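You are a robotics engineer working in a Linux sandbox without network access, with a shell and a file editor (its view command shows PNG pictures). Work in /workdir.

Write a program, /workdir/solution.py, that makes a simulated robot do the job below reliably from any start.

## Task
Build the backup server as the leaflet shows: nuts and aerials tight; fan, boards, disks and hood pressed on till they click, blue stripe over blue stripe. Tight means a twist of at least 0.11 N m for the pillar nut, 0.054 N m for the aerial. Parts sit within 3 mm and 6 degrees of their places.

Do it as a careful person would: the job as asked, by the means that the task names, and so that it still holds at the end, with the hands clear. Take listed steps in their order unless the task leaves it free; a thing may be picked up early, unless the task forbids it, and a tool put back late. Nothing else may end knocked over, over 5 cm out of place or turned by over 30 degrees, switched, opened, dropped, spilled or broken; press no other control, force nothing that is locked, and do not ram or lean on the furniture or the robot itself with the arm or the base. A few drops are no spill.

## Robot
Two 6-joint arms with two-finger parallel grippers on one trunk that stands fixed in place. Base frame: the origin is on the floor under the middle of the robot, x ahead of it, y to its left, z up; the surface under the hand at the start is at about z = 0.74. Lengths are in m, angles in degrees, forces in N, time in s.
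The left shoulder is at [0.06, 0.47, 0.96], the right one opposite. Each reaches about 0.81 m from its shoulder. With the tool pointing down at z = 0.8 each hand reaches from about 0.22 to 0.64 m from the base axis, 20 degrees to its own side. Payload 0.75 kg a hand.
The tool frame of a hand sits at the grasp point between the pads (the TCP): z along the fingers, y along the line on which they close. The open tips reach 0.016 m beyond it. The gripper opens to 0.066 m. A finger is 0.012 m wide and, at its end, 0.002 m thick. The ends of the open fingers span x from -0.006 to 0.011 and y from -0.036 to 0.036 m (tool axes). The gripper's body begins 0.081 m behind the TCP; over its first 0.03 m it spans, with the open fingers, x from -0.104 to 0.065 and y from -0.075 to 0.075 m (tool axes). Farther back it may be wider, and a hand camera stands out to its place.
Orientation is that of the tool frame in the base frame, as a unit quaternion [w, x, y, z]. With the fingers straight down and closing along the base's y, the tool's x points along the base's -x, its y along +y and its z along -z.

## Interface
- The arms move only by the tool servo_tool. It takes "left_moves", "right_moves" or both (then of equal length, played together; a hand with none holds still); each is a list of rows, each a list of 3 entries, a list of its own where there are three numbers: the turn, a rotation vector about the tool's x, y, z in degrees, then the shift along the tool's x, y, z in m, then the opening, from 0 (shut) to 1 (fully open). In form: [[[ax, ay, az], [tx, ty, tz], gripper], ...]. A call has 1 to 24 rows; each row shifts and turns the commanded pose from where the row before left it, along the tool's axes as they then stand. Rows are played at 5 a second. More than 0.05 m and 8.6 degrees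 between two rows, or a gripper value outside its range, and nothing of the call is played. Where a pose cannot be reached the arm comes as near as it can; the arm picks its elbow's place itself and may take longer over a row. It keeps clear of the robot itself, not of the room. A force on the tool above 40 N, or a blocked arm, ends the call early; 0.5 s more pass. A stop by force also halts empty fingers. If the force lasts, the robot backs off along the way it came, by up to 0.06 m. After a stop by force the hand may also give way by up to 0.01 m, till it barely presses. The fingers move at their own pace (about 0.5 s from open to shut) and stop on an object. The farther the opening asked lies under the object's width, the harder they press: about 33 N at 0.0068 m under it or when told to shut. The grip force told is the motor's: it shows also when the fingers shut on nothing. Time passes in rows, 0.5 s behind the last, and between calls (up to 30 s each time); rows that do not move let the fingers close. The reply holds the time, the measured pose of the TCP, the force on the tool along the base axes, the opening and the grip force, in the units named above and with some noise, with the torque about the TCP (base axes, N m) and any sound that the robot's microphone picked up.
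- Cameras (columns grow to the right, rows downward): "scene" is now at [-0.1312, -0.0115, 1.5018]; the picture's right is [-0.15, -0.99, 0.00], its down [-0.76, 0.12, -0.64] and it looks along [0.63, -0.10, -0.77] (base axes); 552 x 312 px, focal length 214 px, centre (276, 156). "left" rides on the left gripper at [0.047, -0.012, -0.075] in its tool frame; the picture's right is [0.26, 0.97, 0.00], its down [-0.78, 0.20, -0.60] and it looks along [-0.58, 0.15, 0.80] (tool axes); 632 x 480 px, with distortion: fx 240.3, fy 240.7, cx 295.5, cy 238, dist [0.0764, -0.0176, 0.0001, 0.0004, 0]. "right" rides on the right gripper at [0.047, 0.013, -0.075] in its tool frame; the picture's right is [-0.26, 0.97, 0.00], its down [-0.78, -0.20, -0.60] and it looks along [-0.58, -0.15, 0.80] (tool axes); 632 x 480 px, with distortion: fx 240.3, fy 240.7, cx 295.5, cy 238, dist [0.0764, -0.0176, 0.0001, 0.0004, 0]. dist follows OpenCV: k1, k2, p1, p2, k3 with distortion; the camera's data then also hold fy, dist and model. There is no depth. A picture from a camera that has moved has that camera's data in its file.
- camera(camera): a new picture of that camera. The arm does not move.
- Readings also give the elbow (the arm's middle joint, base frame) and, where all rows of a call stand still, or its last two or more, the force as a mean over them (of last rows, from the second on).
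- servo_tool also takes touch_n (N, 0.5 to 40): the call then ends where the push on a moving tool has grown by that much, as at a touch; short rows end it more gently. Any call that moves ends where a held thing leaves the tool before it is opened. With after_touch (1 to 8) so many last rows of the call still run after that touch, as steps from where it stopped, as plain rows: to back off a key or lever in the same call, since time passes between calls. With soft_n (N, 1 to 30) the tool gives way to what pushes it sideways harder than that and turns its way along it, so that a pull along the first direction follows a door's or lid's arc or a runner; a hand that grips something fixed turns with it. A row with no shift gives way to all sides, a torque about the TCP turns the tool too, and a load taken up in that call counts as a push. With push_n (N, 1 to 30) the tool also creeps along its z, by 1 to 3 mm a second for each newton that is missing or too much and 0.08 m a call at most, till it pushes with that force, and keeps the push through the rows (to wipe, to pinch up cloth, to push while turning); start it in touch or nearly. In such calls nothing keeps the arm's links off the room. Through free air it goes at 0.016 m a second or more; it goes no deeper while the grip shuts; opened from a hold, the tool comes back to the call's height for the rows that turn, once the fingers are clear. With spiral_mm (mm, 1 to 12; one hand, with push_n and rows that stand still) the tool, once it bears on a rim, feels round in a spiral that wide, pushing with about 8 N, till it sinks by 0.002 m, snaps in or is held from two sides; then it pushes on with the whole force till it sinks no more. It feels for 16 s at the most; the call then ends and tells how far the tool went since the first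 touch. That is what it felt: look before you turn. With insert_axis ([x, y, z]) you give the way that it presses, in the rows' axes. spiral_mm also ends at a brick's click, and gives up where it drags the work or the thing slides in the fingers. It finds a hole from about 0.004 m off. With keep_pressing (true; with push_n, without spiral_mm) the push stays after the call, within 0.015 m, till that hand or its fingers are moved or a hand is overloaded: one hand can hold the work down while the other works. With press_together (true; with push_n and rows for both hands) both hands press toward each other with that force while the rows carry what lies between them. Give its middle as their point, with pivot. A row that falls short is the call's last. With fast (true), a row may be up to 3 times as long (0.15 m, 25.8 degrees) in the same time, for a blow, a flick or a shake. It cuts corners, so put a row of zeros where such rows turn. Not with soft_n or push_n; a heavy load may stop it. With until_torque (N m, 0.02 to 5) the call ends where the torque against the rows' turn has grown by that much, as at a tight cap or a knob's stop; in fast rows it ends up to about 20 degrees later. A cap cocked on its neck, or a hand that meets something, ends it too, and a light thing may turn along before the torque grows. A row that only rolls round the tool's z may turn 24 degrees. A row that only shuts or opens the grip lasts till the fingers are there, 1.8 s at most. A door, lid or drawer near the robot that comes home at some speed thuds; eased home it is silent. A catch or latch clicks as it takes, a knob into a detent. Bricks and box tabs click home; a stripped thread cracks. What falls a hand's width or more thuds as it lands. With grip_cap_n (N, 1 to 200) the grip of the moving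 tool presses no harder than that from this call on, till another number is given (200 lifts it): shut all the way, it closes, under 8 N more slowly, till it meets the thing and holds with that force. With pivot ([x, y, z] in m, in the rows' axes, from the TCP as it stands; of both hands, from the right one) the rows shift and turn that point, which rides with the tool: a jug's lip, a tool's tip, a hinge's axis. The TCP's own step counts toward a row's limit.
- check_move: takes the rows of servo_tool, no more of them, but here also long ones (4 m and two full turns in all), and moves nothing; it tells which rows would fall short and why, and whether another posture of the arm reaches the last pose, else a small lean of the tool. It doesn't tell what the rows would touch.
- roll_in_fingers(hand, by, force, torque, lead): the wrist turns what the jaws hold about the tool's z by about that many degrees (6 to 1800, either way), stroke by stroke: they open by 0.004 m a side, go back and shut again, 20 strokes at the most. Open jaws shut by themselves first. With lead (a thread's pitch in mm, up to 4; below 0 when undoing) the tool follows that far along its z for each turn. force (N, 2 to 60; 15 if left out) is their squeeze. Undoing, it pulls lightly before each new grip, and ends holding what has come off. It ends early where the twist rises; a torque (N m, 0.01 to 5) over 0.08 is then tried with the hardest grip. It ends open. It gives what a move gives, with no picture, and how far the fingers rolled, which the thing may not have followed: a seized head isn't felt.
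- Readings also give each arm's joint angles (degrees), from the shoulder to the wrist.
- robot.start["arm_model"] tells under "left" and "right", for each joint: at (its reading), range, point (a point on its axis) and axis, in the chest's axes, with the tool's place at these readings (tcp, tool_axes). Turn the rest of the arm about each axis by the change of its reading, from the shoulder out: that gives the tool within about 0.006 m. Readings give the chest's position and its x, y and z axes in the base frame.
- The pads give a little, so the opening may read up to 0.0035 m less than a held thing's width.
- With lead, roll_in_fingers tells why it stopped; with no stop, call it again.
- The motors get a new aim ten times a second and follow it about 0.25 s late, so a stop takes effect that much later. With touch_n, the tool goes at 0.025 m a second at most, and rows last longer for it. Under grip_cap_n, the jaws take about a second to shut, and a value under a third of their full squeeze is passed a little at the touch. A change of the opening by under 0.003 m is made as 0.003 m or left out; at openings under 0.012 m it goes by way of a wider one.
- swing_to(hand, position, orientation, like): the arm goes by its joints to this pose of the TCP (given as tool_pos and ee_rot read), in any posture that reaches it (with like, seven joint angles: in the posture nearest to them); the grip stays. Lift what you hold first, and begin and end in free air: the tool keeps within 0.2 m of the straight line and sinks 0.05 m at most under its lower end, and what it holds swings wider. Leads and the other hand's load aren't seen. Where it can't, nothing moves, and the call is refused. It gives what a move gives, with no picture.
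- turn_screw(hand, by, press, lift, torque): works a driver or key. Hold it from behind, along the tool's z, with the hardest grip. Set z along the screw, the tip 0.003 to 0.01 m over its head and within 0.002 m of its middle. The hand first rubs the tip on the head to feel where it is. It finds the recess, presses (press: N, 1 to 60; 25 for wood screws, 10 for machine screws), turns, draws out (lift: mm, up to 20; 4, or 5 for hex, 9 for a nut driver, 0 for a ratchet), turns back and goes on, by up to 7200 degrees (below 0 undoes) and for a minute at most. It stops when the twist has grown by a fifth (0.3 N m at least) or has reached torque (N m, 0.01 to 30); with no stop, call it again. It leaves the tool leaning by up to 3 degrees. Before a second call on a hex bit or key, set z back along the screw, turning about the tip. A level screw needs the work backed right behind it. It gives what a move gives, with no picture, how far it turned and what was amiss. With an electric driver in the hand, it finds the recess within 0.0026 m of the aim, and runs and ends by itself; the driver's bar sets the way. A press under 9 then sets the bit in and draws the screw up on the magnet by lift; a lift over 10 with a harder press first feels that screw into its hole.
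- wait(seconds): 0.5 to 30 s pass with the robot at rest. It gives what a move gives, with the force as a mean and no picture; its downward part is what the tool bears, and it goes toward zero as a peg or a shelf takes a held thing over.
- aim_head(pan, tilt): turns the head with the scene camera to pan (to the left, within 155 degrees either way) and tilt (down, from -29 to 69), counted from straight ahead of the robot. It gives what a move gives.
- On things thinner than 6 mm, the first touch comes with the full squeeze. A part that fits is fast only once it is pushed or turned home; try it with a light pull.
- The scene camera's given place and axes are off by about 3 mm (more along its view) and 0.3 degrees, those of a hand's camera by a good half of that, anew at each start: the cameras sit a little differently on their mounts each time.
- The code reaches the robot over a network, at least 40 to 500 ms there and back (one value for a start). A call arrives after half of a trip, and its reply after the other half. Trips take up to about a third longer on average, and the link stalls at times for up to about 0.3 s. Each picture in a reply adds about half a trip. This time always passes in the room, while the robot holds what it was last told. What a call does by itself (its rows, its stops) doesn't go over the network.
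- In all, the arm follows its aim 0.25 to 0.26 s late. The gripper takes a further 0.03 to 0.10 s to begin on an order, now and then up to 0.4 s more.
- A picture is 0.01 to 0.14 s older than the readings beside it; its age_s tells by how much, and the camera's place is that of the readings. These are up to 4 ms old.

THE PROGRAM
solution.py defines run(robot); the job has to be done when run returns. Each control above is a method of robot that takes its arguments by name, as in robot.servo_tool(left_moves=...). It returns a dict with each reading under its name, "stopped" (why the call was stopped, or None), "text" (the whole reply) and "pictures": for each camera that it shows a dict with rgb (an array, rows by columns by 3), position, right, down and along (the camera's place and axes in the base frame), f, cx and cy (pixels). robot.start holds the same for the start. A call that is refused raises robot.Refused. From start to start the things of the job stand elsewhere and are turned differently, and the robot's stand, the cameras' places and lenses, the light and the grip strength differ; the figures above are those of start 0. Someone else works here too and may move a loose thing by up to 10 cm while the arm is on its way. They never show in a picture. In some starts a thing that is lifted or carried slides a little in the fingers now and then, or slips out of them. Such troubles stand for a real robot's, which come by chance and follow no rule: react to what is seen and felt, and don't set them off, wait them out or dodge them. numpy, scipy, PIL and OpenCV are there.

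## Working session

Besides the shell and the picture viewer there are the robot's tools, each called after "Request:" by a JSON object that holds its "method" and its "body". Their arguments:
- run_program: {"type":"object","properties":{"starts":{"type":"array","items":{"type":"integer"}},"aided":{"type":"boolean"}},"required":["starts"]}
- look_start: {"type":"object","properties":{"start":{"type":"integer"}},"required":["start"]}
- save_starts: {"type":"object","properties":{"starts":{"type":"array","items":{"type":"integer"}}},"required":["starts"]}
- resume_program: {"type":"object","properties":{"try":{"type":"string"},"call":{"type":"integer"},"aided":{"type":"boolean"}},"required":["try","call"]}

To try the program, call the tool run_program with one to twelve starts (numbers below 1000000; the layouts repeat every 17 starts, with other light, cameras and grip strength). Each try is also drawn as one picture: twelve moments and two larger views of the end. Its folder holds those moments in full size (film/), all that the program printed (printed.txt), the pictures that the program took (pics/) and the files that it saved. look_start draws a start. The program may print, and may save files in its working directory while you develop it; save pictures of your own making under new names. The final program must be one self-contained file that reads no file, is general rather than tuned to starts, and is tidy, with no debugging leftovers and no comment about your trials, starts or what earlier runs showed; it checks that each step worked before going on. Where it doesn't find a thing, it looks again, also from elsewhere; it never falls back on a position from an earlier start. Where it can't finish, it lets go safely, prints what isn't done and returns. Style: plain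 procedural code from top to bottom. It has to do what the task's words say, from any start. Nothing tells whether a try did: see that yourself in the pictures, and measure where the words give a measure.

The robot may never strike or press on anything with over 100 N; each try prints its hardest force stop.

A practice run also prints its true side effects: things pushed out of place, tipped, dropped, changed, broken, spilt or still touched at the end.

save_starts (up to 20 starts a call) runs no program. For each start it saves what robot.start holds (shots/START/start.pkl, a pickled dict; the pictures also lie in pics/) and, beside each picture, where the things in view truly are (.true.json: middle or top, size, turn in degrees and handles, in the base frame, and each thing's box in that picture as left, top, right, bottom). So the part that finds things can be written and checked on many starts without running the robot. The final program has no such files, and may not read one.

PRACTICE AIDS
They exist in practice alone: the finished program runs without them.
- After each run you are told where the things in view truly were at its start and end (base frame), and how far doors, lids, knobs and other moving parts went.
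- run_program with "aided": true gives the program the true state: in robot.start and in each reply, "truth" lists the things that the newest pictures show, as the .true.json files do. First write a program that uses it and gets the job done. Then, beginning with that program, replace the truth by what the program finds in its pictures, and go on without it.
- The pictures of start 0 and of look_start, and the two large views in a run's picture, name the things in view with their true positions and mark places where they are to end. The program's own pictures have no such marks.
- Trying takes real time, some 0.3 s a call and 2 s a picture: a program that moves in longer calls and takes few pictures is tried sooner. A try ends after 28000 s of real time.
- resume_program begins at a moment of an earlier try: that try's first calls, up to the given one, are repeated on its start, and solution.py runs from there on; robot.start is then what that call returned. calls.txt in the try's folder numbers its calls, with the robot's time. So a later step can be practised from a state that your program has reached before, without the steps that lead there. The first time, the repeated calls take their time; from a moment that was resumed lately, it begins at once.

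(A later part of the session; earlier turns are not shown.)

```bash
cd /workdir; cat src/70_fitting.py src/80_job.py
```

```text
# ---------------------------------------------------------------- fitting a held part

# How far over its seat a part first meets what guides it (mm).
ENTRIES = {"processor": 3.5, "heat sink": 11, "nut": 6.8, "fan": 3.6, "wireless card": 7.1, "memory": 7.1, "disk": 17.1,
           "hood": 10.9, "aerial": 6.8}
# How far over its seat a part may still be when it rests on its catch (mm).
CATCHES = {"disk": 2.8, "hood": 3.3}
# How far a rod sinks over its stud before the thread takes it (mm).
STEPS = {"nut": 2.8, "aerial": 3.9}
CLICKING = ("fan", "wireless card", "memory", "disk", "hood")
# The twist that counts as tight (N m). The aerial needs less, but the wrist's friction can feign that much.
TIGHT = {"nut": 0.11, "aerial": 0.1}
STROKE = 155 * DEG


def choose_seat(hand, name):
    """Of the turns with which the held part fits its seat, the easiest for this hand, in the frame of what takes it."""
    base, seat = SEATS[name]
    seats = seat @ seat_turns(name)
    costs = grip_costs(name, pose_of(base) @ seats, [grip is ARMS[hand]["grip"] for grip in GRIPS[kind_of(name)]])
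    costs = costs[:, HANDS.index(hand)].min(1)
    if kind_of(name) in RODS:
        costs += 0.3 * readings_for(hand, pose_of(base) @ seats @ ARMS[hand]["grip"]["pose"])[:, 5]
    return seats[costs.argmin()]


def off_seat(name, seat):
    """The twist from a part's seat to the part."""
    return to_twist(inverse(seat) @ between(SEATS[name][0], name))


def over(hand, seat, height):
    """The joint readings at which the held part is this high over its seat."""
    return holding(hand, pose_of(SEATS[held_by(hand)][0]) @ seat @ shift(z=height))


def side_view(hand):
    """The joint readings at which the other hand's camera best sees the held part from the side, or None."""
    name, watcher = held_by(hand), other(hand)
    points = apply(pose_of(name), balls_of(name)[:, :3])
    points = points[points[:, 2] < points[:, 2].min() + 0.035]
    eyes = eyes_on(points.mean(0), (118, 130), (0.2, 0.25, 0.3))
    tools = eyes @ inverse(MOUNTS[watcher])
    joints = readings_for(watcher, tools)
    aside = (tools[:, 1, 3] - pose_of(hand)[1, 3]) * np.sign(SHOULDERS[watcher][1])
    best, most = None, 0
    for i in np.flatnonzero((joint_room(joints) > 6 * DEG) & (aside > 0.05) & (tools[:, 2, 2] < -0.25)):
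        if gap_to_other(watcher, tools[i:i + 1])[0] > 0.035 and clearance(tools[i], hand_balls(FULL_WIDTH), [watcher]) > 0.02:
            eye = inverse(eyes[i])
            seen = apply(eye, points)
            bodies = [(shape, eye @ pose) for shape, pose in bodies_before(watcher, name)]
            clear = (cast(seen / seen[:, 2:], bodies, eye[:3, 2])[0] > seen[:, 2]).mean()
            worth = clear * (0.4 + abs(eyes[i, :3, 2] @ pose_of(hand)[:3, 1])) * (2 - tools[i, 2, 2]) / norm(seen.mean(0))
            if worth > most and path_clearance(watcher, [ARMS[watcher]["joints"], joints[i]]) > 0.01:
                best, most = joints[i], worth
    return best


def watch(hand):
    """Learns from the other hand's camera how the held part stands to its seat."""
    name, watcher = held_by(hand), other(hand)
    set_width(watcher, FULL_WIDTH)
    joints = side_view(hand)
    if joints is not None:
        travel(watcher, joints)
        view = look(watcher, SEATS[name][0])
        any(notice(view, name, slip(hand, *far)) for far in ([(1.5, 2)] if name == "hood" else [(3, 5), (5, 14)]))
        park(watcher)


def line_up(hand, seat, height, watched):
    """Holds the part this high over its seat, going by pictures that show both. The hood hides its seat from its own hand."""
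    name = held_by(hand)
    bases = [] if name == "hood" else [SEATS[name][0]]
    park(other(hand))
    travel(hand, raised(hand, over(hand, seat, height), 0.03))
    loosen("case", creep(0.5, 0.3))
    views = [look(hand, *bases)]
    if watched or name == "hood":
        watch(hand)
    move(hand, [over(hand, seat, height + 3 * MM)], 6 * MM, free=kind_of(name) not in EDGE_ON)
    views.append(look(hand, *bases))
    if name in ("processor", "heat sink", "fan") and not watched and (askew(hand) or all(view.get("puzzling") for view in views)):
        raise Trouble("the " + name + " has slid between the pads")
    settle(hand, over(hand, seat, height), 1.0 * MM)


def push_down(hand, seat, height, force, rows=3):
    """Brings the held part to this height over its seat, pushing straight down with this force. Gives where it got to."""
    glide(hand, over(hand, seat, min(height, off_seat(held_by(hand), seat)[2] - 1 * MM)), rows, force)
    return off_seat(held_by(hand), seat)


def tipped(name, seat):
    """True if a card has gone aside as it does when one corner is caught and it turns between the pads."""
    return kind_of(name) in EDGE_ON and norm(off_seat(name, seat)[:2]) > 4 * MM


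def follow_down(hand, seat):
    """Lets a part that has found its guide slide down it. True if it comes near its seat."""
    name = held_by(hand)
    near, height = CATCHES.get(kind_of(name), 3.8) * MM, off_seat(name, seat)[2]
    for force in (3, 3, 3, 5, 8):
        if height > near - 1 * MM and not clicked():
            before, height = height, push_down(hand, seat, max(height - 5 * MM, 0), force)[2]
            if not clicked() and (height > max(before - 1.5 * MM, near + 2.5 * MM) or tipped(name, seat)):
                return False
    return height < near or clicked()


def hover(hand, seat, height):
    """Lifts the held part straight up to this height, and only then brings it over this seat."""
    name = held_by(hand)
    if off_seat(name, seat)[2] < height - 1 * MM:
        glide(hand, raised(hand, ARMS[hand]["joints"], height - off_seat(name, seat)[2]), 4)
    settle(hand, over(hand, seat, height), 0.8 * MM, kind_of(name) not in EDGE_ON)


def trial_shift(hand, lap, attempt):
    """Where a part is tried: first at its seat, then a card to and fro along its slot and anything else round about."""
    if kind_of(held_by(hand)) in EDGE_ON:
        way = np.cross(ARMS[hand]["grip"]["pads"][:3, 1], Z) * (-1) ** (lap + attempt)
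    else:
        way = turn(Z, (attempt * 120 + lap * 60) * DEG) @ X
    return way * (1.6 + 0.45 * lap) * MM * (attempt > 0)


def touch_down(hand, seat, spot):
    """Lowers the held part by way of this spot in its seat's frame till it sinks no more. Gives the spot at which it stands."""
    for step in range(5):
        push_down(hand, seat @ shift(*spot[:2]), spot[2] - 1.5 * MM, 2, 3 if step else 5)
        before, spot = spot, off_seat(held_by(hand), seat)[:3]
        if step and spot[2] > before[2] - 0.6 * MM:
            break
    return spot


def feel_for_stud(hand, seat, lap):
    """Sets the held rod on its stud well off the middle, then tries places till it sinks by a step. Gives the seat as felt, or None."""
    entry, step, spots = ENTRIES[kind_of(held_by(hand))] * MM, STEPS[kind_of(held_by(hand))] * MM, []
    aims = [turn(Z, 2.4 * lap) @ Y * 3.4 * MM] + [trial_shift(hand, lap, attempt) for attempt in range(4)]
    while aims:
        aim, level = aims.pop(0), max([entry] + [spot[2] for spot in spots])
        hover(hand, seat @ shift(*aim), level + 4.5 * MM)
        spots.append(touch_down(hand, seat, aim + level * Z))
        top = max(spot[2] for spot in spots)
        sunk = [spot for spot in spots if abs(top - spot[2] - step) < 0.75 * MM and norm(spot[:2]) < 4.5 * MM]
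        if sunk and sunk[-1] is spots[-1]:
            return seat @ shift(*spots[-1][:2], top - entry)
        if sunk and len(spots) < 5:
            aims.insert(0, sunk[-1] * (1, 1, 0))
    hover(hand, seat, level + 4.5 * MM)
    return None


def feel_for_guide(hand, seat, lap):
    """Touches the held part down lightly, each time a little elsewhere, till it slides in. Gives the seat as felt, or None."""
    name = held_by(hand)
    entry, drift = ENTRIES[kind_of(name)] * MM, np.zeros(3)
    for attempt in range(3):
        aim = seat @ shift(*trial_shift(hand, lap, attempt))
        if attempt:
            hover(hand, aim @ shift(*-drift), max(entry, off[2]) + 2.5 * MM)
        off = push_down(hand, aim @ shift(*-drift), entry - 3.5 * MM, 2 * (entry < 10 * MM), 5)[:3] - drift
        felt, aside = aim @ shift(*off[:2]), norm(off_seat(name, seat)[:2])
        if off[2] < entry - 1.3 * MM and (name != "fan" or aside < 2 * MM) and follow_down(hand, felt):
            return felt
        if tipped(name, felt) or off_seat(name, seat)[2] < entry - 7 * MM:
            break
        drift += 0.4 * np.clip(off, -3 * MM, 3 * MM) * (1, 1, 0)
    hover(hand, seat, max(entry, off[2]) + 2.5 * MM)
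    if kind_of(name) in EDGE_ON:
        square_up(hand)
    return None


def enter(hand, seat, again):
    """Brings the held part into what guides it to its seat. Gives the seat as it was felt."""
    name = held_by(hand)
    SESSION["heard"], is_rod = "", kind_of(name) in RODS
    for lap in range(4):
        line_up(hand, seat, (ENTRIES[kind_of(name)] + (5 if is_rod else 3)) * MM, lap > 0 or again)
        felt = (feel_for_stud if is_rod else feel_for_guide)(hand, seat, lap)
        if felt is not None:
            return felt
    raise Trouble("the " + name + " does not go in")


def clicked():
    return "snap" in SESSION["heard"] or "click" in SESSION["heard"]


def stands_proud(name, seat):
    """True if a part lies beside its seat or has a corner up."""
    points = balls_of(name)[:, :3]
    gaps = apply(inverse(seat) @ between(SEATS[name][0], name), points) - points
    return gaps[:, 2].max() > 1.2 * MM or norm(gaps[:, :2]).max() > 3.5 * MM


def press_home(hand, seat, felt):
    """Pushes the held part home and lets it go."""
    name = held_by(hand)
    base, clicks = SEATS[name][0], kind_of(name) in CLICKING
    for forces in ((9, 14, 19, 24), (14, 24, 29, 33)) if clicks else ((5,),):
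        for force in forces:
            if not clicked() and not tipped(name, felt):
                push_down(hand, felt, 0, force)
        if clicks and not clicked():
            glide(hand, over(hand, felt, off_seat(name, felt)[2] + 3 * MM), 4)
    if not (clicked() if clicks else off_seat(name, felt)[2] < 2.5 * MM):
        if kind_of(name) in EDGE_ON:
            square_up(hand)
        raise Trouble("the " + name + " does not go home")
    if clicks:
        SESSION["fast"].add(name)
    let_go(hand, base)
    note(name, base, seat, spread(0.3, 0.3))
    rise(hand, 0.03)
    view = look(hand, base)
    if not clicks and notice(view, name, spread(1.5, 2)) and stands_proud(name, seat):
        attach(name, None)
        raise Trouble("the " + name + " is off its seat")
    note(name, base, seat, spread(0.3, 0.3))


def twist_on(hand):
    """The torque against a roll to the right, as the motors tell it."""
    return -ARMS[hand]["torque"] @ pose_of(hand)[:3, 2]


def lasting_twist(hand, idle, least):
    """Rolls on in small steps while the twist beyond `idle` stays over `least`. Gives the twists that it read."""
    twists = [twist_on(hand)]
    while len(twists) < 10 and np.mean(twists) - idle > least:
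        roll(hand, ARMS[hand]["aim"][5] + 2.5 * DEG)
        twists.append(twist_on(hand))
    return twists


def take_again(hand, name):
    """Opens the hand, turns it back and closes it on a rod that stands on its stud. Gives the wrist's own friction."""
    grip = ARMS[hand]["grip"]
    roll(hand, -STROKE, grip["opening"])
    friction = -twist_on(hand)
    loosen(root_of(name), creep(1, 1))
    look(hand, SEATS[name][0])
    goals = readings_for(hand, pose_of(name) @ spins(72) @ grip["pose"] @ shift(-0.7 * MM))
    settle(hand, goals[np.abs(goals[:, 5] + STROKE).argmin()], 1.0 * MM)
    close_on(hand, name, grip)
    relax(hand)
    return friction


def screw_home(hand):
    """Turns a rod down its thread, stroke by stroke, till the pads slip on it with a twist that is tight."""
    name = held_by(hand)
    (base, seat), tight, idle = SEATS[name], TIGHT[kind_of(name)], [0.05] * 3
    relax(hand)
    note(name, base, seat @ shift(z=1.5 * MM), spread(0.1, 0.1))
    for _ in range(16):
        idle.append(take_again(hand, name))
        for end in np.linspace(-STROKE, STROKE - 20 * DEG, 5)[1:]:
            roll(hand, end)
            twists = lasting_twist(hand, np.mean(idle), 0.5 * tight + 0.01)
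            if len(twists) == 10:
                break
            idle += twists
        if len(twists) == 10 and np.mean(twists[1:]) - np.mean(idle) > tight:
            SESSION["fast"].add(name)
            relax(hand)
            set_width(hand, ARMS[hand]["grip"]["opening"])
            note(name, base, seat, spread(0.1, 0.1))
            back_off(hand, name)
            return
    raise Trouble("the " + name + " does not get tight")


def take_in_place(name):
    """Grips a part that is on its seat but not yet fast; a rod is gripped along its axis. Gives the hand."""
    poses, grips = stances(name)[0], GRIPS[kind_of(name)]
    costs = grip_costs(name, poses, [grip["fits"] and not (kind_of(name) in RODS and grip["lean"]) for grip in grips])
    if not np.isfinite(costs.min()):
        raise OutOfReach("the " + name + " is out of reach")
    stance, h, g = np.unravel_index(costs.argmin(), costs.shape)
    pick(HANDS[h], name, poses[stance], grips[g])
    return HANDS[h]


def start_thread(hand, seat):
    """Gives a rod on its stud the first turns. A leaning hand cannot turn it, and leaves it there."""
    name = held_by(hand)
    depth = (ENTRIES[kind_of(name)] - STEPS[kind_of(name)]) * MM
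    if not any(push_down(hand, seat, depth - 0.5 * MM, force)[2] < depth + 0.7 * MM for force in (0, 2, 4, 6)):
        raise Trouble("the " + name + " does not stay on its stud")
    if not ARMS[hand]["grip"]["lean"]:
        roll(hand, STROKE)
        return
    let_go(hand, SEATS[name][0])
    note(name, SEATS[name][0], SEATS[name][1] @ shift(z=2 * MM), spread(0.3, 0.3))
    back_off(hand, name)


def fit(name):
    """Brings a part to its seat and makes it fast there."""
    if not in_place(name):
        again = bool(holder_of(name))
        hand = fetch(name)
        seat = choose_seat(hand, name)
        felt = enter(hand, seat, again)
        if kind_of(name) in RODS:
            start_thread(hand, felt)
    if in_place(name):
        SESSION["heard"], seat = "", between(SEATS[name][0], name)
        felt = seat
        hand = take_in_place(name)
    if kind_of(name) in RODS:
        screw_home(hand)
    else:
        press_home(hand, seat, felt)


# ---------------------------------------------------------------- the job

def step_back():
    """After a step has gone wrong: frees the hands of what is fixed and lifts them clear."""
    for hand in HANDS:
        if held_by(hand) == "case":
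            release_case(hand)
        if not held_by(hand) and ARMS[hand]["opening"] == 0:
            set_width(hand, ARMS[hand]["width"] + 0.01)
        if clearance(pose_of(hand), moving_balls(hand), [hand]) < 0.015:
            rise(hand, 0.04)


def build_in(name):
    """Fits one part, trying anew when something goes wrong. True if it is home."""
    names, stuck = list(SEATS)[list(SEATS).index(name):], False
    for attempt in range(10):
        try:
            if attempt:
                step_back()
            find_strays()
            if name in SESSION["fast"]:
                return True
            if attempt and holder_of(name) and kind_of(name) not in EDGE_ON + LARGE:
                ARMS[holder_of(name)]["grip"]["cost"] += 0.3
                set_down(name)
            if stuck:
                bring_case([name] + names, 3)
            elif not in_place(name) and not holder_of(name):
                if name == "processor" or work_costs(pose_of("case")[None], [name])[0] > 2.5:
                    bring_case(names)
            fit(name)
            return True
        except Exception as trouble:
            print("Setback with the " + name + ":", trouble)
            stuck = isinstance(trouble, OutOfReach) and not stuck
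    return False


def lower_and_open(hand):
    """Lets go of a part where it is, as low as it will go."""
    for _ in range(30):
        if clearance(pose_of(hand), moving_balls(hand), [hand]) > 6 * MM:
            glide(hand, raised(hand, ARMS[hand]["joints"], -8 * MM), 2)
    let_go(hand, None)
    rise(hand, 0.05)


def withdraw():
    """Leaves the hands empty and clear of the work."""
    for hand in HANDS:
        for step in (step_back, lambda: held_by(hand) and set_down(held_by(hand)),
                     lambda: held_by(hand) and lower_and_open(hand), lambda: park(hand)):
            try:
                step()
            except Exception as trouble:
                print("Setback in withdrawing:", trouble)


def run(robot):
    wake_arms(robot)
    undone = list(SEATS)
    try:
        first_survey()
        while undone and build_in(undone[0]):
            del undone[0]
    except Exception as trouble:
        print("Cannot begin:", trouble)
    withdraw()
    print("Not done: " + ", ".join(undone) if undone else "The server is built.")
```

```bash
cd /workdir; cat src/45_looking.py; cat mock.py
```

```text
# ---------------------------------------------------------------- looking

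def take_view(hand):
    view = make_view(listen(SESSION["robot"].camera(camera=hand))["pictures"][hand])
    view.update(hand=hand, width=ARMS[hand]["width"], joints=joints_for(hand, view["told"] @ inverse(MOUNTS[hand])))
    ARMS[hand]["joints"] = view["joints"]
    stand_at(hand, view["joints"])
    return view


def eyes_on(point, dips, distances):
    """Camera poses all round a point, from which it shows clear of the fingers. Dips count in degrees from straight up."""
    return np.array([frame(p=point) @ bearing @ spin(Y, dip * DEG) @ shift(z=-distance) @ twirl @ spin(X, -20 * DEG)
                     for bearing in spins(18) for dip in dips for distance in distances for twirl in spins(8)])


def recall(view):
    """Puts the hand, in thought, where it was when it took this view."""
    stand_at(view["hand"], view["joints"])
    return view


def back_to_now():
    for hand in HANDS:
        stand_at(hand, ARMS[hand]["joints"])


def fingers_of(hand, width):
    return [(FINGERS[side], pose_of(hand) @ shift(y=side * width / 2)) for side in SIDES]


def bodies_before(hand, but=None):
    """All known things, the gap before the table, and the other hand if it is at work, with their poses."""
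    worker = other(hand)
    return ([(shape_of(name), pose_of(name)) for name in THINGS if name in NODES and name != but]
            + [(FLOOR, shift(SESSION.get("near", 0.18), 0, TABLE_Z))]
            + (fingers_of(worker, ARMS[worker]["width"]) + [(HAND_BODY, pose_of(worker))] if held_by(worker) else []))


def bodies_in(view, but=None):
    """The hand's own fingers and all that is before them, with their poses in the camera's frame."""
    eye = inverse(pose_of(view["hand"] + " camera"))
    return [(shape, eye @ pose) for shape, pose in fingers_of(view["hand"], view["width"]) + bodies_before(view["hand"], but)]


def take_in(view, name, fit, floor):
    """Lets the filter learn from a fit, but never more than `floor` allows."""
    soften = np.linalg.inv(np.eye(6) + fit["told"] @ floor)
    learn(view["hand"] + " camera", name, soften @ fit["told"], soften @ (fit["told"] + fit["trust"]) @ fit["twist"])


def finger_edges(view, pose):
    """Points on those outlines of the two fingers that stand dark against what lies behind them."""
    tip, heel = np.array([8.54, 0.05, 16.66]), np.array([-1.85, 0.05, 16.66])
    lines = ((tip, heel, np.linspace(0.25, 0.75, 5)), (heel, np.array([-23.14, 5.72, -45]), np.linspace(0.04, 0.85, 30)),
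             (tip, np.array([19.95, 30.21, -45]), np.linspace(0.04, 0.45, 30)))
    points = np.vstack([a + np.outer(shares, b - a) for a, b, shares in lines]) * MM + Y * view["width"] / 2
    steps = np.vstack([np.tile(unit(b - a), (len(shares), 1)) for a, b, shares in lines]) * MM
    points, steps, inside = (np.vstack([v * (1, side, 1) for side in SIDES]) for v in (points, steps, 0 * points + points.mean(0)))
    edges = dict(points=points, steps=steps, signed=np.ones(len(points), bool))
    pixels, normals = edge_pixels(view, edges, pose)
    outward = np.sign(((pixels - project(view, apply(pose, inside))) * normals).sum(1))
    return dict(edges, change=np.outer(outward, (150.0, 150, 150)))


def look_at_fingers(view):
    """The empty fingers tell how the camera sits on its mount."""
    hand = view["hand"]
    pose, doubt = between(hand + " camera", hand), doubt_between(hand + " camera", hand)
    edges, trust = finger_edges(view, pose), np.linalg.inv(doubt)
    twist, told, share = settle_twist(view, edges, pose, likely_twists(view, edges, pose, doubt, 1)[0], trust, 3)
    if share > 0.5:
        take_in(view, hand, dict(twist=twist, told=told, trust=trust), spread(0.3, 0.3))


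def calibrate(views):
    """Looks at each hand's fingers before the brightest background that its views offer."""
    for hand in HANDS:
        own = [view for view in views if view["hand"] == hand]
        merged = dict(own[-1], image=np.max([view["image"] for view in own], axis=0))
        merged.pop("slopes", None)
        look_at_fingers(recall(merged))


def fit_thing(view, name, extra=0):
    camera = view["hand"] + " camera"
    doubt = doubt_between(camera, name) + spread(0.05, 0.05) + extra
    shaded = name == "case" and holder_of("hood") and norm(between("case", "hood")[:2, 3]) < 0.05
    shape = SHAPES["shaded case"] if shaded else shape_of(name)
    return fit_shape(view, shape, between(camera, name), doubt, bodies_in(view, name), pose_of(camera)[2, :3])


def notice(view, name, shifted=np.zeros((6, 6)), mover=None, least=0.42):
    """Looks for a thing where it should be, or within the doubt `shifted` by which it or `mover` may have gone.

    Gives the share of its edges that show: 0 if it is not there, None if this view cannot tell.
    """
    fit = fit_thing(view, name, shifted)
    if fit is None:
        return None
    dim = root_of(name) in SESSION["dim"] or name in ("case", "fan") and fit["surprise"] < 2
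    if fit["share"] < (least if shifted.any() else 0.22 if dim else 0.33) or fit["surprise"] > 6:
        return 0
    shape = shape_of(name)
    loosen(mover or name, shifted)
    take_in(view, name, fit, spread_about(frame(p=fit["edges"]["points"].mean(0)), 0.12, 0.012 / norm(shape["high"] - shape["low"])))
    return fit["share"]


def face_of(name):
    """What shows of a thing: of the closed case, that is the hood."""
    return "hood" if name == "case" and in_place("hood") else name


def creep(shifts, turns, name=None):
    """The doubt that comes of sliding on the table, for an upright thing or for this one as it lies."""
    return spread_about(frame(pose_of(name)[:3, :3].T), (shifts, shifts, 0.1), (0.1, 0.1, turns))


def slip(hand, shifts, turns):
    """The doubt that comes of the held part sliding between the pads."""
    return spread_about(ARMS[hand]["grip"]["pads"], (shifts, 0.03, shifts), (0.1, turns, 0.1))


def shown(view, name):
    """How large a thing stands in a view, counting only what is not hidden."""
    eye, shape = inverse(pose_of(recall(view)["hand"] + " camera")), shape_of(name)
    probes = np.array([(x, y, 0.8) for x in np.linspace(0, 1, 4) for y in np.linspace(0, 1, 4)])
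    points = apply(eye @ pose_of(name), shape["low"] + (shape["high"] - shape["low"]) * probes)
    clear = in_picture(view, project(view, points)) & (points[:, 2] > 0.02)
    others = bodies_in(view, name)[:len(FINGERS) if name in HOLDERS else None]
    clear &= cast(points / points[:, 2:], others, eye[:3, 2])[0] > points[:, 2]
    return clear.mean() ** 2 * max(-unit(points.mean(0)) @ eye[:3, 2], 0) / norm(points.mean(0))


def check_way_round(view):
    """The hood has the same outline both ways round. Breaks off if this view shows that it stands the other way."""
    fits = []
    for _ in SIDES:
        fits.append(fit_thing(view, "hood", creep(2, 1)))
        reframe("hood", spin(Z, np.pi))
    if all(fits) and fits[1]["share"] > fits[0]["share"] + 0.15:
        reframe("hood", spin(Z, np.pi))
        raise Trouble("the hood stands the other way round")


def make_sure(view, name):
    """Learns from a view where a thing is, and what it rides on. Breaks off if they are gone."""
    root = root_of(name)
    face = face_of(root)
    if root == "hood":
        check_way_round(view)
    share = notice(view, face)
    for far in ((3, 2), (8, 4)):
        share = notice(view, face, creep(*far, root), root) or 0 if share == 0 else share
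    if root in LARGE and share and share < 0.5:
        notice(view, face, creep(10, 0.3), root, share + 0.12)
    seen = [share] + ([notice(view, face_of(name))] if face_of(name) != face and (share != 0 or kind_of(name) not in EDGE_ON) else [])
    if 0 in seen and (not any(seen) or root in HOLDERS and support(view, name) < 0.12):
        lose(root)


def look(hand, *names):
    """Takes a picture and learns from it where the held part and these things are."""
    view, held = take_view(hand), held_by(hand)
    if held is None:
        look_at_fingers(view)
    elif kind_of(held) not in EDGE_ON:
        loosen(held, slip(hand, 0.25, 0.25))
        if notice(view, held) == 0:
            view["puzzling"] = notice(view, held, slip(hand, 4, 9)) == 0
    for name in names:
        make_sure(view, name)
    return view


def look_round(view, but=None):
    """Checks that the other things in plain view are still in their places."""
    for name in THINGS:
        if name in NODES and NODES[name]["parent"] is None and name not in SESSION["dim"] | {but}:
            if shown(view, face_of(name)) > 3:
                make_sure(view, name)
exec(open('/workdir/dev.py').read())
for _f in sorted(glob.glob('/workdir/src/[4-9]*.py')): exec(compile(open(_f).read(),_f,'exec'))
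import time, copy
exec(open('t_plan.py').read().split("def picture")[1].split("def simulate")[0].join(["def picture",""]))
GRIP0={k:[g['cost'] for g in v] for k,v in GRIPS.items()}
ST={}
def lead(h,j,w): return np.zeros(6)
def yielding(h,j,w): ST['force']=-w[2]; return np.zeros(6)
def hold_still(h): pass
def aim_anew(h,a): ST['calls']+=1
def ctx():
    import inspect
    return '/'.join(f.function for f in inspect.stack()[2:7][::-1] if f.function not in('send','move','glide','g'))
def play(hand,rows,aim):
    ST['calls']+=(len(rows)+23)//24; ST['rows']+=len(rows); a=ARMS[hand]; T=tool_pose(hand,a['aim']); P=[]
    for r in rows: T=T@from_twist(np.r_[r[1],np.array(r[0])*DEG]); P.append(T)
    Q=joints_for(hand,np.array(P)); Q[:,5]=np.clip(Q[:,5],-3.2,3.2); room=joint_room(Q).min()
    if room<-3*DEG: ST['warn'].append('limit %.0f j%d %s %s'%(room/DEG,np.minimum(Q-JOINT_LOW,JOINT_HIGH-Q).min(0).argmin()+1,ST['name'],ctx()))
    if a['opening']>0: a['width']=a['opening']*FULL_WIDTH
    c=ctx(); free=any(w in c for w in('travel','park'))
    gap=clearance(true_poses(hand,Q),moving_balls(hand) if free else hand_balls(a['width']),[hand]+([ST.get('pick')] if a['opening']==0 and not held_by(hand) else []))
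    if gap.min()<-1.5*MM and not(free and gap[0]<0): ST['warn'].append('gap %.1f %s %s'%(gap.min()/MM,ST['name'],c))
    a['aim']=aim; a['joints']=aim.copy(); stand_at(hand,a['joints'])
    if ST.pop('force',0)>13: SESSION['heard']='snap'
def close_on(h,n,g): ST['pick']=n; ARMS[h]['width']=g['width']-1.2*MM; set_width(h,0); ST['grips']+=1
def look(h,*n): ST['calls']+=1; ST['looks']+=1
def look_round(*a): pass
def notice(*a,**k): return None
def twist_on(h): return 0.06*np.sign(ARMS[h]['joints'][5]+2.6) if ST['grips']<8 else 0.25*np.sign(ARMS[h]['joints'][5]+2.6)*(ARMS[h]['opening']==0)
def first_survey(): pass
def wake_arms(r): pass
def print(*a,**k):
    import traceback
    ST['out'].append('{'+' '.join(map(str,a))+'}'+('/'.join(f.name for f in traceback.extract_tb(a[-1].__traceback__)[-5:]) if isinstance(a[-1],Exception) else ''))
_pick,_put,_slide,_fit,_enter=pick,put,draw_case,fit,enter
def pick(h,n,s,g):
    ST['out'].append('%s:%s%d%s'%(n[:4],h[0],g['lean'],'@%d'%(g['pads'][0,3]*1000) if n=='case' else '')); _pick(h,n,s,g)
def put(h,T): ST['ex'].append((held_by(h),T,(255,0,255))); ST['out'].append('v'); _put(h,T)
def draw_case(p):
    r=_slide(p); T=pose_of('case'); ST['ex'].append(('case',T,(0,160,0))); ST['out'].append('->%.2f,%.2f,%d'%(*T[:2,3],heading(T)/DEG)); return r
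_mr=make_room
def make_room(n): ST['out'].append('ROOM%.1f'%picking_costs(n)[1].min()); _mr(n); ST['out'].append('>%.1f'%picking_costs(n)[1].min())
def fit(n): ST['name']=n; _fit(n)
def enter(h,s,*a):
    ST['grips']=0
    if WATCH:
        line_up(h,s,(ENTRIES[kind_of(held_by(h))]+3)*MM,True)
        if kind_of(held_by(h)) in EDGE_ON: square_up(h)
    r=_enter(h,s,*a)
    return r
_pd=push_down
def push_down(h,seat,height,force,*a):
    n=held_by(h)
    if kind_of(n) in RODS:
        aside=norm((inverse(SEATS[n][1])@seat)[:2,3]); height=max(height,(6.9 if aside>1.5*MM else 3.9)*MM)
    return _pd(h,seat,height,force,*a)
def feel_for_stud(h,seat,lap): hover(h,seat,0.011); return seat
_side=side_view
def side_view(h):
    r=_side(h)
    if r is None: ST['out'].append('NOWATCH')
    return r
WATCH=os.environ.get('WATCH')
class R: Refused=KeyboardInterrupt
def loadw(s):
    n,d,S=pickle.load(open(f'/tmp/world{s}.pkl','rb')); NODES.clear(); NODES.update(n); DOUBT[:]=d; SESSION.update(S,robot=R,heard='',astray=set(),dim=set(),fast=set(),fell={},origins={},misses=[],clutter=[])
    for k,v in GRIPS.items():
        for g,c in zip(v,GRIP0[k]): g['cost']=c
    for h in HANDS:
        q=joints_for(h,frame(DOWN,(0.28,SHOULDERS[h][1],1.04))); ARMS[h]=dict(opening=1.0,load=0.0,slack=np.zeros((2,6)),drift=np.zeros(6),joints=q,aim=q,width=0.066); stand_at(h,q)
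def simulate(s):
    loadw(s); base=pickle.dumps(NODES); ST.update(calls=0,rows=0,looks=0,warn=[],out=[],ex=[],name='',grips=0); t0=time.time()
    run(R)
    sys.stdout.write('%d %s | calls %d rows %d est %.0fs cpu %.0f\n'%(s,' '.join(ST['out']).replace('wire:l0 memo:l0 memo:l0 disk:l0 disk:l0','cards').replace('{The server is built.}','OK'),ST['calls'],ST['rows'],ST['calls']*0.8+ST['rows']*0.2,time.time()-t0))
    for w in list(dict.fromkeys(ST['warn']))[:6]: sys.stdout.write('      '+w+'\n')
    sys.stdout.flush(); NODES.clear(); NODES.update(pickle.loads(base)); return picture(ST['ex'],str(s))
if __name__=='__main__':
    for s in map(int,sys.argv[1:]): cv2.imwrite(f'/tmp/plan{s}.png',simulate(s))
```

```bash
cd /workdir; sed -i "s/^def look(h,\*n): ST\['calls'\]+=1; ST\['looks'\]+=1/def look(h,*n): ST['calls']+=1; ST['looks']+=1; return {}/" mock.py; (WATCH=1 timeout 400 python3 mock.py 3 2>&1 | tail -30); cat src/47_search.py
```

```text
3 heat:l0 v fan:r0 v nut :l-67 v case:l0@-79 ->0.53,0.06,23 case:l-24@45 ->0.35,0.09,93 proc:l-8 heat:l0 nut :l0 nut :r-82 v nut :r-44 v nut :r0 fan:r-8 cards hood:r-24 aeri:r0 aeri:r-30 aeri:l0 OK | calls 1059 rows 5813 est 2010s cpu 72


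# ---------------------------------------------------------------- searching the table

CELL = 3 * MM
CELLS = np.stack(np.meshgrid(np.arange(0.14, 0.72, CELL), np.arange(-0.45, 0.60, CELL), indexing="ij"), -1)
LYING = {"nut": at(-20, 0, 4.46) @ spin(Y, 82.3 * DEG), "aerial": at(-40, 0, 7.1) @ spin(Y, 91.8 * DEG)}
# The colour that gives a thing away, the height at which it shows (mm), and the turns that its patch leaves open.
SIGNS = {"case": ("board", 10, (0, 180)), "hood": ("hood", 86, (0, 180)), "card holder": ("wood", 14, (0, 180)),
         "peg holder": ("wood", 14, (0, 180)), "fan": ("red", 10, (0, 22, 45, 67)), "nut": ("brass", 8, (0, 180)),
         "heat sink": ("fins", 20, (0, 22, 45, 67, 90, 112, 135, 157)),
         "aerial": ("black", 8, (0, 180))}


def rests_of(name):
    """The ways in which a thing may rest on the table."""
    return ([LYING[kind_of(name)]] if kind_of(name) in LYING else []) + [np.eye(4)]


def tint(rgb):
    """Redness, blueness and brightness, as logarithms against the table's colour."""
    level = np.log((np.asarray(rgb, np.float32) + 8) / (np.array(LOOKS["table"][0], np.float32) + 8))
    return np.stack([level[..., 0] - level[..., 1], level[..., 2] - level[..., 1], level[..., 1]], -1)


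def likeness(view, look):
    """How much each pixel looks like this material, from 0 to 1."""
    if "tint" not in view:
        view["tint"] = tint(view["image"] / view["gain"].astype(np.float32))
    aim = tint(LOOKS[{"fins": "table", "black": "soot"}.get(look, look)][0])
    colour, strength = view["tint"][..., :2], norm(aim[:2])
    if strength < 0.2:
        off = (view["tint"] - aim) / (0.07 + 0.1 * strength, 0.07 + 0.1 * strength, {"table": 0.5, "hood": 0.3, "black": 0.45}.get(look, 0.7))
    else:
        along, across = colour @ aim[:2] / strength, colour @ (aim[1], -aim[0]) / strength
        off = np.dstack([np.log(np.maximum(along, 1e-3) / strength) / (0.45 if look == "wood" else 0.75),
                         np.arctan2(across, along) / 0.25, (view["tint"][..., 2] - aim[2]) / 0.8])
    like = np.exp(-0.5 * (np.square(np.square(off))).sum(-1)).astype(np.float32)
    if look == "fins":
        grey = np.log(view["rgb"].mean(-1, dtype=np.float32) + 20)
        stripes = cv2.medianBlur(cv2.blur(np.abs(grey - cv2.medianBlur(grey, 5)), (3, 3)), 5)
        like = cv2.blur(like, (5, 5)) * np.clip(stripes / 0.04 - 0.5, 0, 1)
    return like


def camera_of(view):
    node = NODES[view["hand"]]
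    return tool_pose(view["hand"], view["joints"] + node["offsets"]) @ NODES[view["hand"] + " camera"]["pose"]


def table_map(views, look, height, but=None):
    """For each cell of the table, the best likeness that any view shows at this height over it.

    Fingers and shaded walls are black too, so for that look only cells count that nothing known hides.
    """
    points = np.dstack([CELLS, np.full(CELLS.shape[:2], TABLE_Z + height)])
    best = np.zeros(CELLS.shape[:2], np.float32)
    for view in views:
        seen = apply(inverse(camera_of(view)), points)
        pixels = project(view, seen)
        shows = in_picture(view, pixels) & (seen[..., 2] > 0.05)
        if look == "black":
            shows &= SESSION["bare"] > 0.012
            shows[shows] = cast(seen[shows] / seen[shows, 2:], bodies_in(recall(view), but), Z)[0] > seen[shows, 2]
            shows = cv2.erode(shows.astype(np.uint8), np.ones((3, 3)))
        best = np.maximum(best, sample(likeness(view, look), pixels) * shows)
    return best


def stencil(shape, rest, look):
    """The thing from above: positive where it has this look, negative on a band round that patch."""
    size = int(np.abs(apply(rest, [shape["low"], shape["high"]])).max() * 1.5 / CELL + 7)
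    inside = np.zeros((2 * size + 1, 2 * size + 1), np.uint8)
    for solid in [solid for solid in shape["solids"] if solid["look"] == look or solid["seen"] == 1]:
        outline = apply(rest, solid_corners(solid))[:, 1::-1] / CELL + size
        cv2.fillConvexPoly(inside, cv2.convexHull(np.round(outline * 16).astype(np.int32)), int(solid["look"] == look), shift=4)
    outer = cv2.fillConvexPoly(inside.copy(), cv2.convexHull(cv2.findNonZero(inside)), 1)
    band = cv2.dilate(outer, np.ones((11, 11))) - cv2.dilate(outer, np.ones((3, 3)))
    return (inside / inside.sum() - band / band.sum()).astype(np.float32)


def likely_places(name, views, rest, count):
    """The poses on the table at which the views show the most of the thing's colour."""
    look, height, turns = SIGNS[kind_of(name)]
    found = table_map(views, look, height * MM, name)
    for thing in THINGS:
        if thing in NODES and not rides_on(thing, name) and pose_of(thing)[2, 3] < TABLE_Z + 0.05:
            if SIGNS.get(kind_of(thing), ("",))[0] == look or kind_of(thing) in ("hood", "disk"):
                found[covered(thing, CELL)] = 0
    if kind_of(name) == "aerial":
        found += covered("hood", 0) * table_map(views, look, pose_of("hood")[2, 3] - TABLE_Z + (86 + height) * MM, name)
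    kernel = stencil(shape_of(name), rest, look)
    yaws = np.arange(0, 360 if name == "case" else 180, 5 if len(turns) < 3 else 30)
    middle = (len(kernel) // 2,) * 2
    scores = np.array([cv2.filter2D(found, -1, cv2.warpAffine(kernel, cv2.getRotationMatrix2D(middle, float(yaw), 1), kernel.shape),
                                    borderType=cv2.BORDER_CONSTANT) for yaw in yaws])
    best, places = scores.max(0), []
    while len(places) < count and best.max() > 0.15:
        cell = np.unravel_index(best.argmax(), best.shape)
        places.append([flat(*CELLS[cell], (yaws[scores[:, cell[0], cell[1]].argmax()] + extra) * DEG) for extra in turns])
        best[norm(CELLS - CELLS[cell]) < 0.025] = 0
    return places


def best_first(views, name):
    worth = [shown(view, name) for view in views]
    return [views[i] for i in np.argsort(worth)[::-1] if worth[i] > 0.05 * max(worth)]


def support(view, name):
    """The share of a thing's edges that the view shows at their places."""
    eye = inverse(pose_of(recall(view)["hand"] + " camera"))
    pose = eye @ pose_of(name)
    edges = visible_edges(view, shape_of(name), pose, bodies_in(view), eye[:3, 2])
    if len(edges["points"]) < 8:
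        return 0.25
    find_edges(view, edges, pose, 4)
    return edge_misfit(view, edges, pose, 2.5)[1].mean()


def stands_out(view, name):
    """From 0 to 1, how well the view's colours bear out a rod, which has too few edges, or the processor's grey lid."""
    eye = inverse(pose_of(recall(view)["hand"] + " camera"))
    if name == "processor":
        lid = project(view, apply(eye @ pose_of(name), 10 * MM * circle(8) + shape_of(name)["high"] * Z))
        return min(1.5 * (norm(tint(sample(view["image"], lid[None])[0] / view["gain"])[:, :2]) < 0.25).mean(), 1)
    if kind_of(name) not in RODS:
        return 1.0
    points = apply(eye @ pose_of(name), np.outer(np.linspace(0.1, 0.9, 12), shape_of(name)["high"] * Z)[:, None] + 2 * MM * circle(4))
    points = points.reshape(-1, 3)
    (depth, there, _), (behind, gone, _) = (cast(points / points[:, 2:], bodies_in(view, but), eye[:3, 2]) for but in (None, name))
    seen, there, gone = tint(sample(view["image"], project(view, points)[None])[0] / view["gain"]), tint(there), tint(gone)
    shares = ((seen - gone) * (there - gone)).sum(1) / np.maximum(norm(there - gone), 0.1) ** 2
    votes = np.sign(shares - (0.25 if kind_of(name) == "nut" else 0.5)) * (norm(there - gone) > 0.6)
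    return np.clip(2.5 * votes[depth < behind].sum() / max((depth < behind).sum(), 8), 0, 1)


def stored_in(holder):
    return [part for part in STORES if STORES[part][0] == holder and part not in SESSION["origins"]]


def lay(name, place, rest, shifts, turns):
    """Notes a thing as resting on the table; a holder is noted with its parts."""
    rolls = kind_of(name) in RODS and rest[2, 2] < 0.9
    note(name, None, place @ rest,
         spread_about(inverse(rest), (shifts, shifts, 7 if rolls else 0.2), (0.1, 15 if rolls else 0.1, turns)))
    for part in stored_in(name):
        note(part, name, STORES[part][1], spread((0.5, 0.5, 0.2), 1.0))


def on_top(name, place, rest):
    """The place, lifted till the thing lies on what is there."""
    lifted = frame(p=np.outer(np.arange(0, 0.11, 2 * MM), Z)) @ place
    return lifted[(clearance(lifted @ rest, balls_of(name), [name], table=False) > -1.5 * MM).argmax()]


def credit(name):
    """How credible a thing is where it is noted: not at all where its twin is, and less where the fingers have missed it."""
    if any(kind_of(twin) == kind_of(name) and norm(between(twin, name)[:3, 3]) < 8 * MM
           for twin in THINGS if twin in NODES and twin != name):
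        return 0
    return 0.75 ** sum(missed == name and norm(place - pose_of(name)[:3, 3]) < 0.012 for missed, place in SESSION["misses"])


def trial_places(name, views, rest):
    """Fits a thing at its likely places. Gives each one that a view bears out, with its score."""
    trials, turns = [], 3 if name in LARGE else 9
    for places in likely_places(name, views, rest, 3):
        if name not in LARGE:
            tops = [on_top(name, place, rest) for place in places]
            places = [top for top in tops if top[2, 3] > TABLE_Z + 4 * MM] + places
        lay(name, places[0], rest, 4, turns)
        for view in best_first(views, name)[:1 if name in LARGE else 2]:
            for place in places:
                lay(name, place, rest, 4, turns)
                fit = fit_thing(recall(view), name)
                if fit is not None and fit["share"] > 0.3:
                    NODES[name]["pose"] = pose_of(view["hand"] + " camera") @ fit["pose"]
                    shares = [fit["share"]] + [support(view, part) for part in stored_in(name)]
                    score = np.mean(shares) * (1 - 5 / len(fit["edges"]["points"])) * stands_out(view, name)
                    trials += [(score * credit(name), place, rest, turns)] if score > 0.36 and credit(name) else []
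        if trials and max(trial[0] for trial in trials) > 0.62:
            break
    return trials


def search(name, views, rests):
    """Looks for a thing anywhere on the table, resting in one of these ways, and notes it. False if no view shows it."""
    before = beliefs()
    trials = [trial for rest in rests for trial in trial_places(name, views, rest)]
    if not trials:
        believe(*before)
        return False
    place, rest, turns = max(trials, key=lambda trial: trial[0])[1:]
    lay(name, place, rest, 4, turns)
    for view in best_first(views, name):
        notice(recall(view), name)
    return True


def ground(name):
    """Takes in that a loose part touches what lies under it."""
    drops = np.arange(10, -18, -0.25) * MM
    gaps = clearance(frame(p=np.outer(drops, Z)) @ pose_of(name), balls_of(name), [name])
    clear = gaps > min(gaps[0] - 0.1 * MM, 0)
    if not clear.all():
        level = frame(pose_of(name)[:3, :3].T)
        insist(None, name, above(pose_of(name), drops[clear.argmin()]), spread_about(level, (50, 50, 0.4), 90))


def think_again(views):
    """Goes through the views once more from the present estimate, which is now near enough for every fit."""
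    DOUBT[:] = 0
    for hand in HANDS:
        loosen(hand, WOBBLE)
        loosen(hand + " camera", MOUNT_DOUBT)
        loosen(hand + " joints", 0.15 * OFFSETS_DOUBT)
    calibrate(views)
    found = [name for name in THINGS if name in NODES and NODES[name]["parent"] is None]
    for name in found:
        rest = rests_of(name)[0]
        lay(name, pose_of(name) @ inverse(rest), rest, 4, 3)
    for name in found:
        for view in best_first(views, name):
            notice(recall(view), name)
        if kind_of(name) in RODS:
            ground(name)


def distance_from(cells):
    return cv2.distanceTransform((~cells).astype(np.uint8), cv2.DIST_L2, 5) * CELL


def covered(name, margin, pose=None):
    """The cells of the table that lie under a thing or within this margin of it."""
    shape, pose = shape_of(name), pose_of(name) if pose is None else pose
    corners = apply(pose, shape["low"] + (shape["high"] - shape["low"]) * np.array(list(np.ndindex(2, 2, 2))))
    cells = np.zeros(CELLS.shape[:2], np.uint8)
    cv2.fillConvexPoly(cells, cv2.convexHull(np.round((corners[:, :2] - CELLS[0, 0])[:, ::-1] / CELL).astype(np.int32)), 1)
    return distance_from(cells > 0) <= margin


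def islands(bare):
    """Low blocks, with their poses, that stand for what lies in the midst of the bare table."""
    outlines, nesting = cv2.findContours(cv2.morphologyEx(bare, cv2.MORPH_OPEN, np.ones((5, 5))), cv2.RETR_CCOMP, cv2.CHAIN_APPROX_NONE)
    boxes = [cv2.minAreaRect((CELLS[line[:, 0, 1], line[:, 0, 0]] / MM).astype(np.float32))
             for line, nest in zip(outlines, nesting[0]) if nest[3] >= 0 and cv2.contourArea(line) > 40]
    return [(make_shape(block(0, 0, size[0] / 2, size[1] / 2, 0, 22, "black")), flat(x * MM, y * MM, yaw * DEG)) for (x, y), size, yaw in boxes]


def map_the_table(views):
    """Notes for each cell how far it is from the table's edges and from things that are no part of the job."""
    bare = table_map(views, "table", 0) > 0.3
    under = np.any([covered(name, 0) for name in THINGS], axis=0)
    rows, columns = np.flatnonzero(under.any(1)), np.flatnonzero(under.any(0))
    SESSION["far"] = CELLS[rows[-1], 0, 0] + 0.01
    bare |= np.any([covered(name, 0.045 if name == "hood" else 0.02) for name in THINGS], axis=0)
    near = np.flatnonzero(bare[:, columns[0]:columns[-1]].mean(1) > 0.75)[0]
    SESSION["near"] = CELLS[near, 0, 0]
    bare[:near] = bare[rows[-1] + 4:] = bare[:, :max(columns[0] - 3, 0)] = False
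    SESSION["clutter"] = islands(bare.astype(np.uint8))
    bare = cv2.medianBlur(bare.astype(np.uint8), 5)
    SESSION["bare"] = cv2.distanceTransform(np.pad(bare, 1), cv2.DIST_L2, 5)[1:-1, 1:-1] * CELL


def camera_at(x, y, z, tip, swivel):
    """A hand's camera that looks down, tipped forward and swivelled by so many degrees."""
    return frame(turn(Z, swivel * DEG) @ turn(Y, -tip * DEG) @ np.array([[0, 1, 0], [1, 0, 0], [0, 0, -1]]), (x, y, z))


LOOKOUTS = ({"left": ((0.30, 0.13, 1.09, 22, 0), (0.31, 0.10, 1.12, 48, -10), (0.33, 0.33, 1.12, 50, 5), (0.29, 0.32, 1.13, 28, 0)),
             "right": ((0.30, -0.13, 1.09, 20, 0), (0.28, -0.06, 1.12, 38, 10), (0.34, -0.14, 1.12, 52, 0))},
            {"left": ((0.42, 0.19, 1.08, 38, -30), (0.47, 0.32, 1.08, 34, 0), (0.29, 0.05, 1.08, 24, -20), (0.38, 0.46, 1.10, 25, 0)),
             "right": ((0.42, -0.19, 1.08, 38, 30), (0.47, -0.33, 1.08, 32, 10), (0.30, -0.30, 1.08, 15, 0))})


def views_from(lookouts):
    views = []
    for hand in HANDS:
        if held_by(hand) != "hood":
            park(other(hand))
            if not held_by(hand):
                set_width(hand, FULL_WIDTH)
            for lookout in lookouts[hand]:
                travel(hand, joints_for(hand, camera_at(*lookout) @ inverse(MOUNTS[hand])))
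                views.append(take_view(hand))
            park(hand)
    return views


def first_survey():
    """Finds all that the job needs, and maps the table."""
    views = []
    for lookouts in LOOKOUTS:
        views += views_from(lookouts)
        calibrate(views)
        missing = [name for name in LARGE + ("fan", "heat sink", "nut 1", "nut 2")
                   if name not in NODES and not search(name, views, rests_of(name)[:1])]
        if not missing:
            think_again(views)
            map_the_table(views)
        back_to_now()
        if not missing:
            return
    raise Trouble("not found: " + ", ".join(missing))


def still_near(name, views):
    """Looks for a thing within a few centimetres of where it was."""
    face = face_of(name)
    return any([notice(recall(view), face, creep(shifts, shifts / 2), name)
                for view, shifts in zip(best_first(views, face), (8, 2, 2))])


def sits_on_seat(name):
    """True if a part stands on its seat, whether fast or not."""
    offs = np.array([to_twist(pose) for pose in inverse(SEATS[name][1]) @ between(SEATS[name][0], name) @ seat_turns(name)])
    return norm(offs * (1, 1, 0.5, 0.02, 0.02, 0.01)).min() < 3.5 * MM


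def find_large(name, views):
    """Notes where the views show the case, the hood or a holder that has gone astray. False if they do not."""
    if name in HOLDERS and search(name, views, rests_of(name)) or name in NODES and still_near(name, views):
        return True
    if face_of(name) == name:
        return search(name, views, rests_of(name))
    seat = SEATS["hood"][1]
    if not search("hood", views, [seat]):
        return False
    half_turn = spin(Z, np.pi * (between("case", "hood")[0, 0] < 0))
    note("case", None, pose_of("hood") @ half_turn @ inverse(seat), creep(2, 1))
    note("hood", "case", seat, spread(0.2, 0.1))
    return True


def haunts(name):
    """Where a part may be (parent, pose, doubt): where it was, where it was taken from, on its seat, and where it fell.

    The processor has no colour that gives it away, so it is also tried all round those places.
    """
    base, seat = SEATS[name]
    nodes = [node for node in (NODES.get(name), SESSION["origins"].get(name)) if node]
    if name in SESSION["origins"] and (base == "case" or in_place(base)):
        nodes.append(dict(parent=base, pose=seat @ shift(z=2 * MM)))
    places = [(node["parent"], node["pose"], spread(2, 3)) for node in nodes]
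    if name in SESSION["fell"] and kind_of(name) == "disk":
        places.append((None, SESSION["fell"][name], creep(8, 8)))
    if name == "processor":
        ends, spots = np.array([(pose_of(parent) @ pose)[:2, 3] for parent, pose, _ in places]), CELLS[::12, ::12].reshape(-1, 2)
        near = (norm(spots[:, None] - ends).mean(1) < norm(ends - ends.mean(0)).mean() + 0.08) & (SESSION["bare"][::12, ::12].ravel() > 0)
        places += [(None, on_top(name, flat(*spot, 0), np.eye(4)), spread((8, 8, 1), (0.5, 0.5, 18))) for spot in spots[near]]
    return places


def evidence(name, views):
    """How well these views bear out a part where it is noted."""
    return np.mean([support(view, name) * stands_out(view, name) for view in views] or 0)


def sightings(name, views):
    """What the views suggest about a part that has gone astray, as scores with beliefs, the best first."""
    before, trials = beliefs(), []
    for haunt in haunts(name) + [None]:
        if haunt:
            note(name, *haunt)
            found = any([notice(recall(view), name) for view in best_first(views, name)[:2]])
        else:
            found = kind_of(name) in SIGNS and search(name, views, rests_of(name))
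        trials += [(evidence(name, best_first(views, name)[:2]) * credit(name), beliefs())] if found else []
        believe(*before)
    rest = rests_of(name)[0]
    for places in likely_places(name, views, rest, 2) if kind_of(name) in SIGNS else ():
        lay(name, on_top(name, places[0], rest), rest, 4, 9)
        trials.append((0.3 * credit(name), beliefs()))
        believe(*before)
    return sorted([trial for trial in trials if trial[0] > 0.2], key=lambda trial: -trial[0])


def middle_of(name):
    return frame(p=(shape_of(name)["low"] + shape_of(name)["high"]) / 2)


def close_views(name):
    """Looks at a loose part from near by, from three sides."""
    back_to_now()
    point, views = (pose_of(name) @ middle_of(name))[:3, 3], []
    eyes = eyes_on(point, (140, 155), (0.15, 0.2))
    rays, bodies = eyes[:, :3, 3] - point, [(shape, shift(*-point) @ pose) for shape, pose in bodies_before("left", name)]
    costs = 8 * norm(rays) + 3 * (cast(rays, bodies, Z)[0] < 1) + np.zeros((2, 1))
    for h, hand in enumerate(HANDS):
        tools = eyes @ inverse(MOUNTS[hand])
        costs[h] += ease(hand, tools) + np.where((clearance(tools, hand_balls(FULL_WIDTH)) < 0.025) | bool(held_by(hand)), np.inf, 0)
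    while len(views) < 3 and np.isfinite(costs.min()):
        h, i = np.unravel_index(costs.argmin(), costs.shape)
        park(HANDS[1 - h])
        set_width(HANDS[h], FULL_WIDTH)
        travel(HANDS[h], readings_for(HANDS[h], eyes[i] @ inverse(MOUNTS[HANDS[h]])))
        views.append(look(HANDS[h]))
        for thing in LARGE:
            if shown(views[-1], face_of(thing)) > 1:
                notice(views[-1], face_of(thing))
        costs += 2 * np.exp(-(norm(unit(rays) - unit(rays[i])) / 0.6) ** 2)
    return views


def tumbles(name):
    """Ways in which a part may lie about its present middle: a rod along any axis, anything else tilted."""
    middle, is_rod = middle_of(name), kind_of(name) in RODS
    swings = [bearing @ spin(Y, tilt * DEG) @ inverse(bearing) for tilt in np.arange(0, 181 if is_rod else 46, 22.5 if is_rod else 15)
              for bearing in spins(1 + int(14 * np.sin(tilt * DEG)))]
    twirls = spin(Z, np.array([0] if is_rod else [0, 22, 45, 67] + [90, 112, 135, 157] * (name == "heat sink")) * DEG)
    return (pose_of(name) @ middle @ np.array(swings)[:, None] @ twirls @ inverse(middle)).reshape(-1, 4, 4)


def examine(name, views):
    """Finds from close views how a part lies that may have landed on something. False if they do not bear it out."""
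    before, trials, doubt = beliefs(), [], spread_about(middle_of(name), 4, 7)
    for pose in tumbles(name) if views else ():
        note(name, None, pose, doubt)
        fit = fit_thing(recall(views[0]), name)
        trials += [(fit["share"], pose_of(views[0]["hand"] + " camera") @ fit["pose"])] if fit else []
    results = []
    for _, pose in sorted(trials, key=lambda trial: -trial[0])[:12]:
        believe(*before)
        note(name, None, pose, doubt)
        for view in views:
            notice(recall(view), name)
        results.append((evidence(name, views), beliefs()))
    score, belief = max(results, key=lambda result: result[0], default=(0, before))
    believe(*belief)
    return score > 0.3


def find_small(name, views):
    """Notes where a part is that has gone astray. False if it is nowhere to be seen."""
    before, base = beliefs(), SEATS[name][0]
    for score, belief in sightings(name, views)[:3]:
        believe(*belief)
        seated = base in NODES and sits_on_seat(name)
        if not seated and NODES[name]["parent"] in (None, base):
            attach(name, None)
            ground(name)
        place = pose_of(name)[:3, 3]
        plain = seated or NODES[name]["parent"] or clearance(pose_of(name), balls_of(name), [name], table=False) > 5 * MM
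        if score > 0.4 and plain or kind_of(name) not in EDGE_ON and credit(name) > 0.7 and examine(name, close_views(name)):
            if base in NODES and sits_on_seat(name):
                attach(name, base)
            SESSION["origins"].setdefault(name, dict(NODES[name]))
            return True
        SESSION["misses"].append((name, place))
    believe(*before)
    return False


def find_strays():
    """Looks all over the table for the things that have gone astray."""
    views = []
    for lookouts in LOOKOUTS:
        if not SESSION["astray"]:
            return
        views += views_from(lookouts)
        for name in LARGE:
            if name not in SESSION["astray"] and NODES[name]["parent"] is None:
                still_near(name, views)
        for name in sorted(SESSION["astray"], key=lambda name: (name not in LARGE, THINGS.index(name))):
            was = pose_of(name)[:3, 3] if name in NODES else np.zeros(3)
            if (find_large if name in LARGE else find_small)(name, views):
                SESSION["astray"].remove(name)
                if norm(pose_of(name)[:3, 3] - was) < 5 * MM and name not in [missed for missed, _ in SESSION["misses"]]:
                    SESSION["dim"].add(name)
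        back_to_now()
    if SESSION["astray"]:
        raise Trouble("nowhere to be seen: " + ", ".join(SESSION["astray"]))
```

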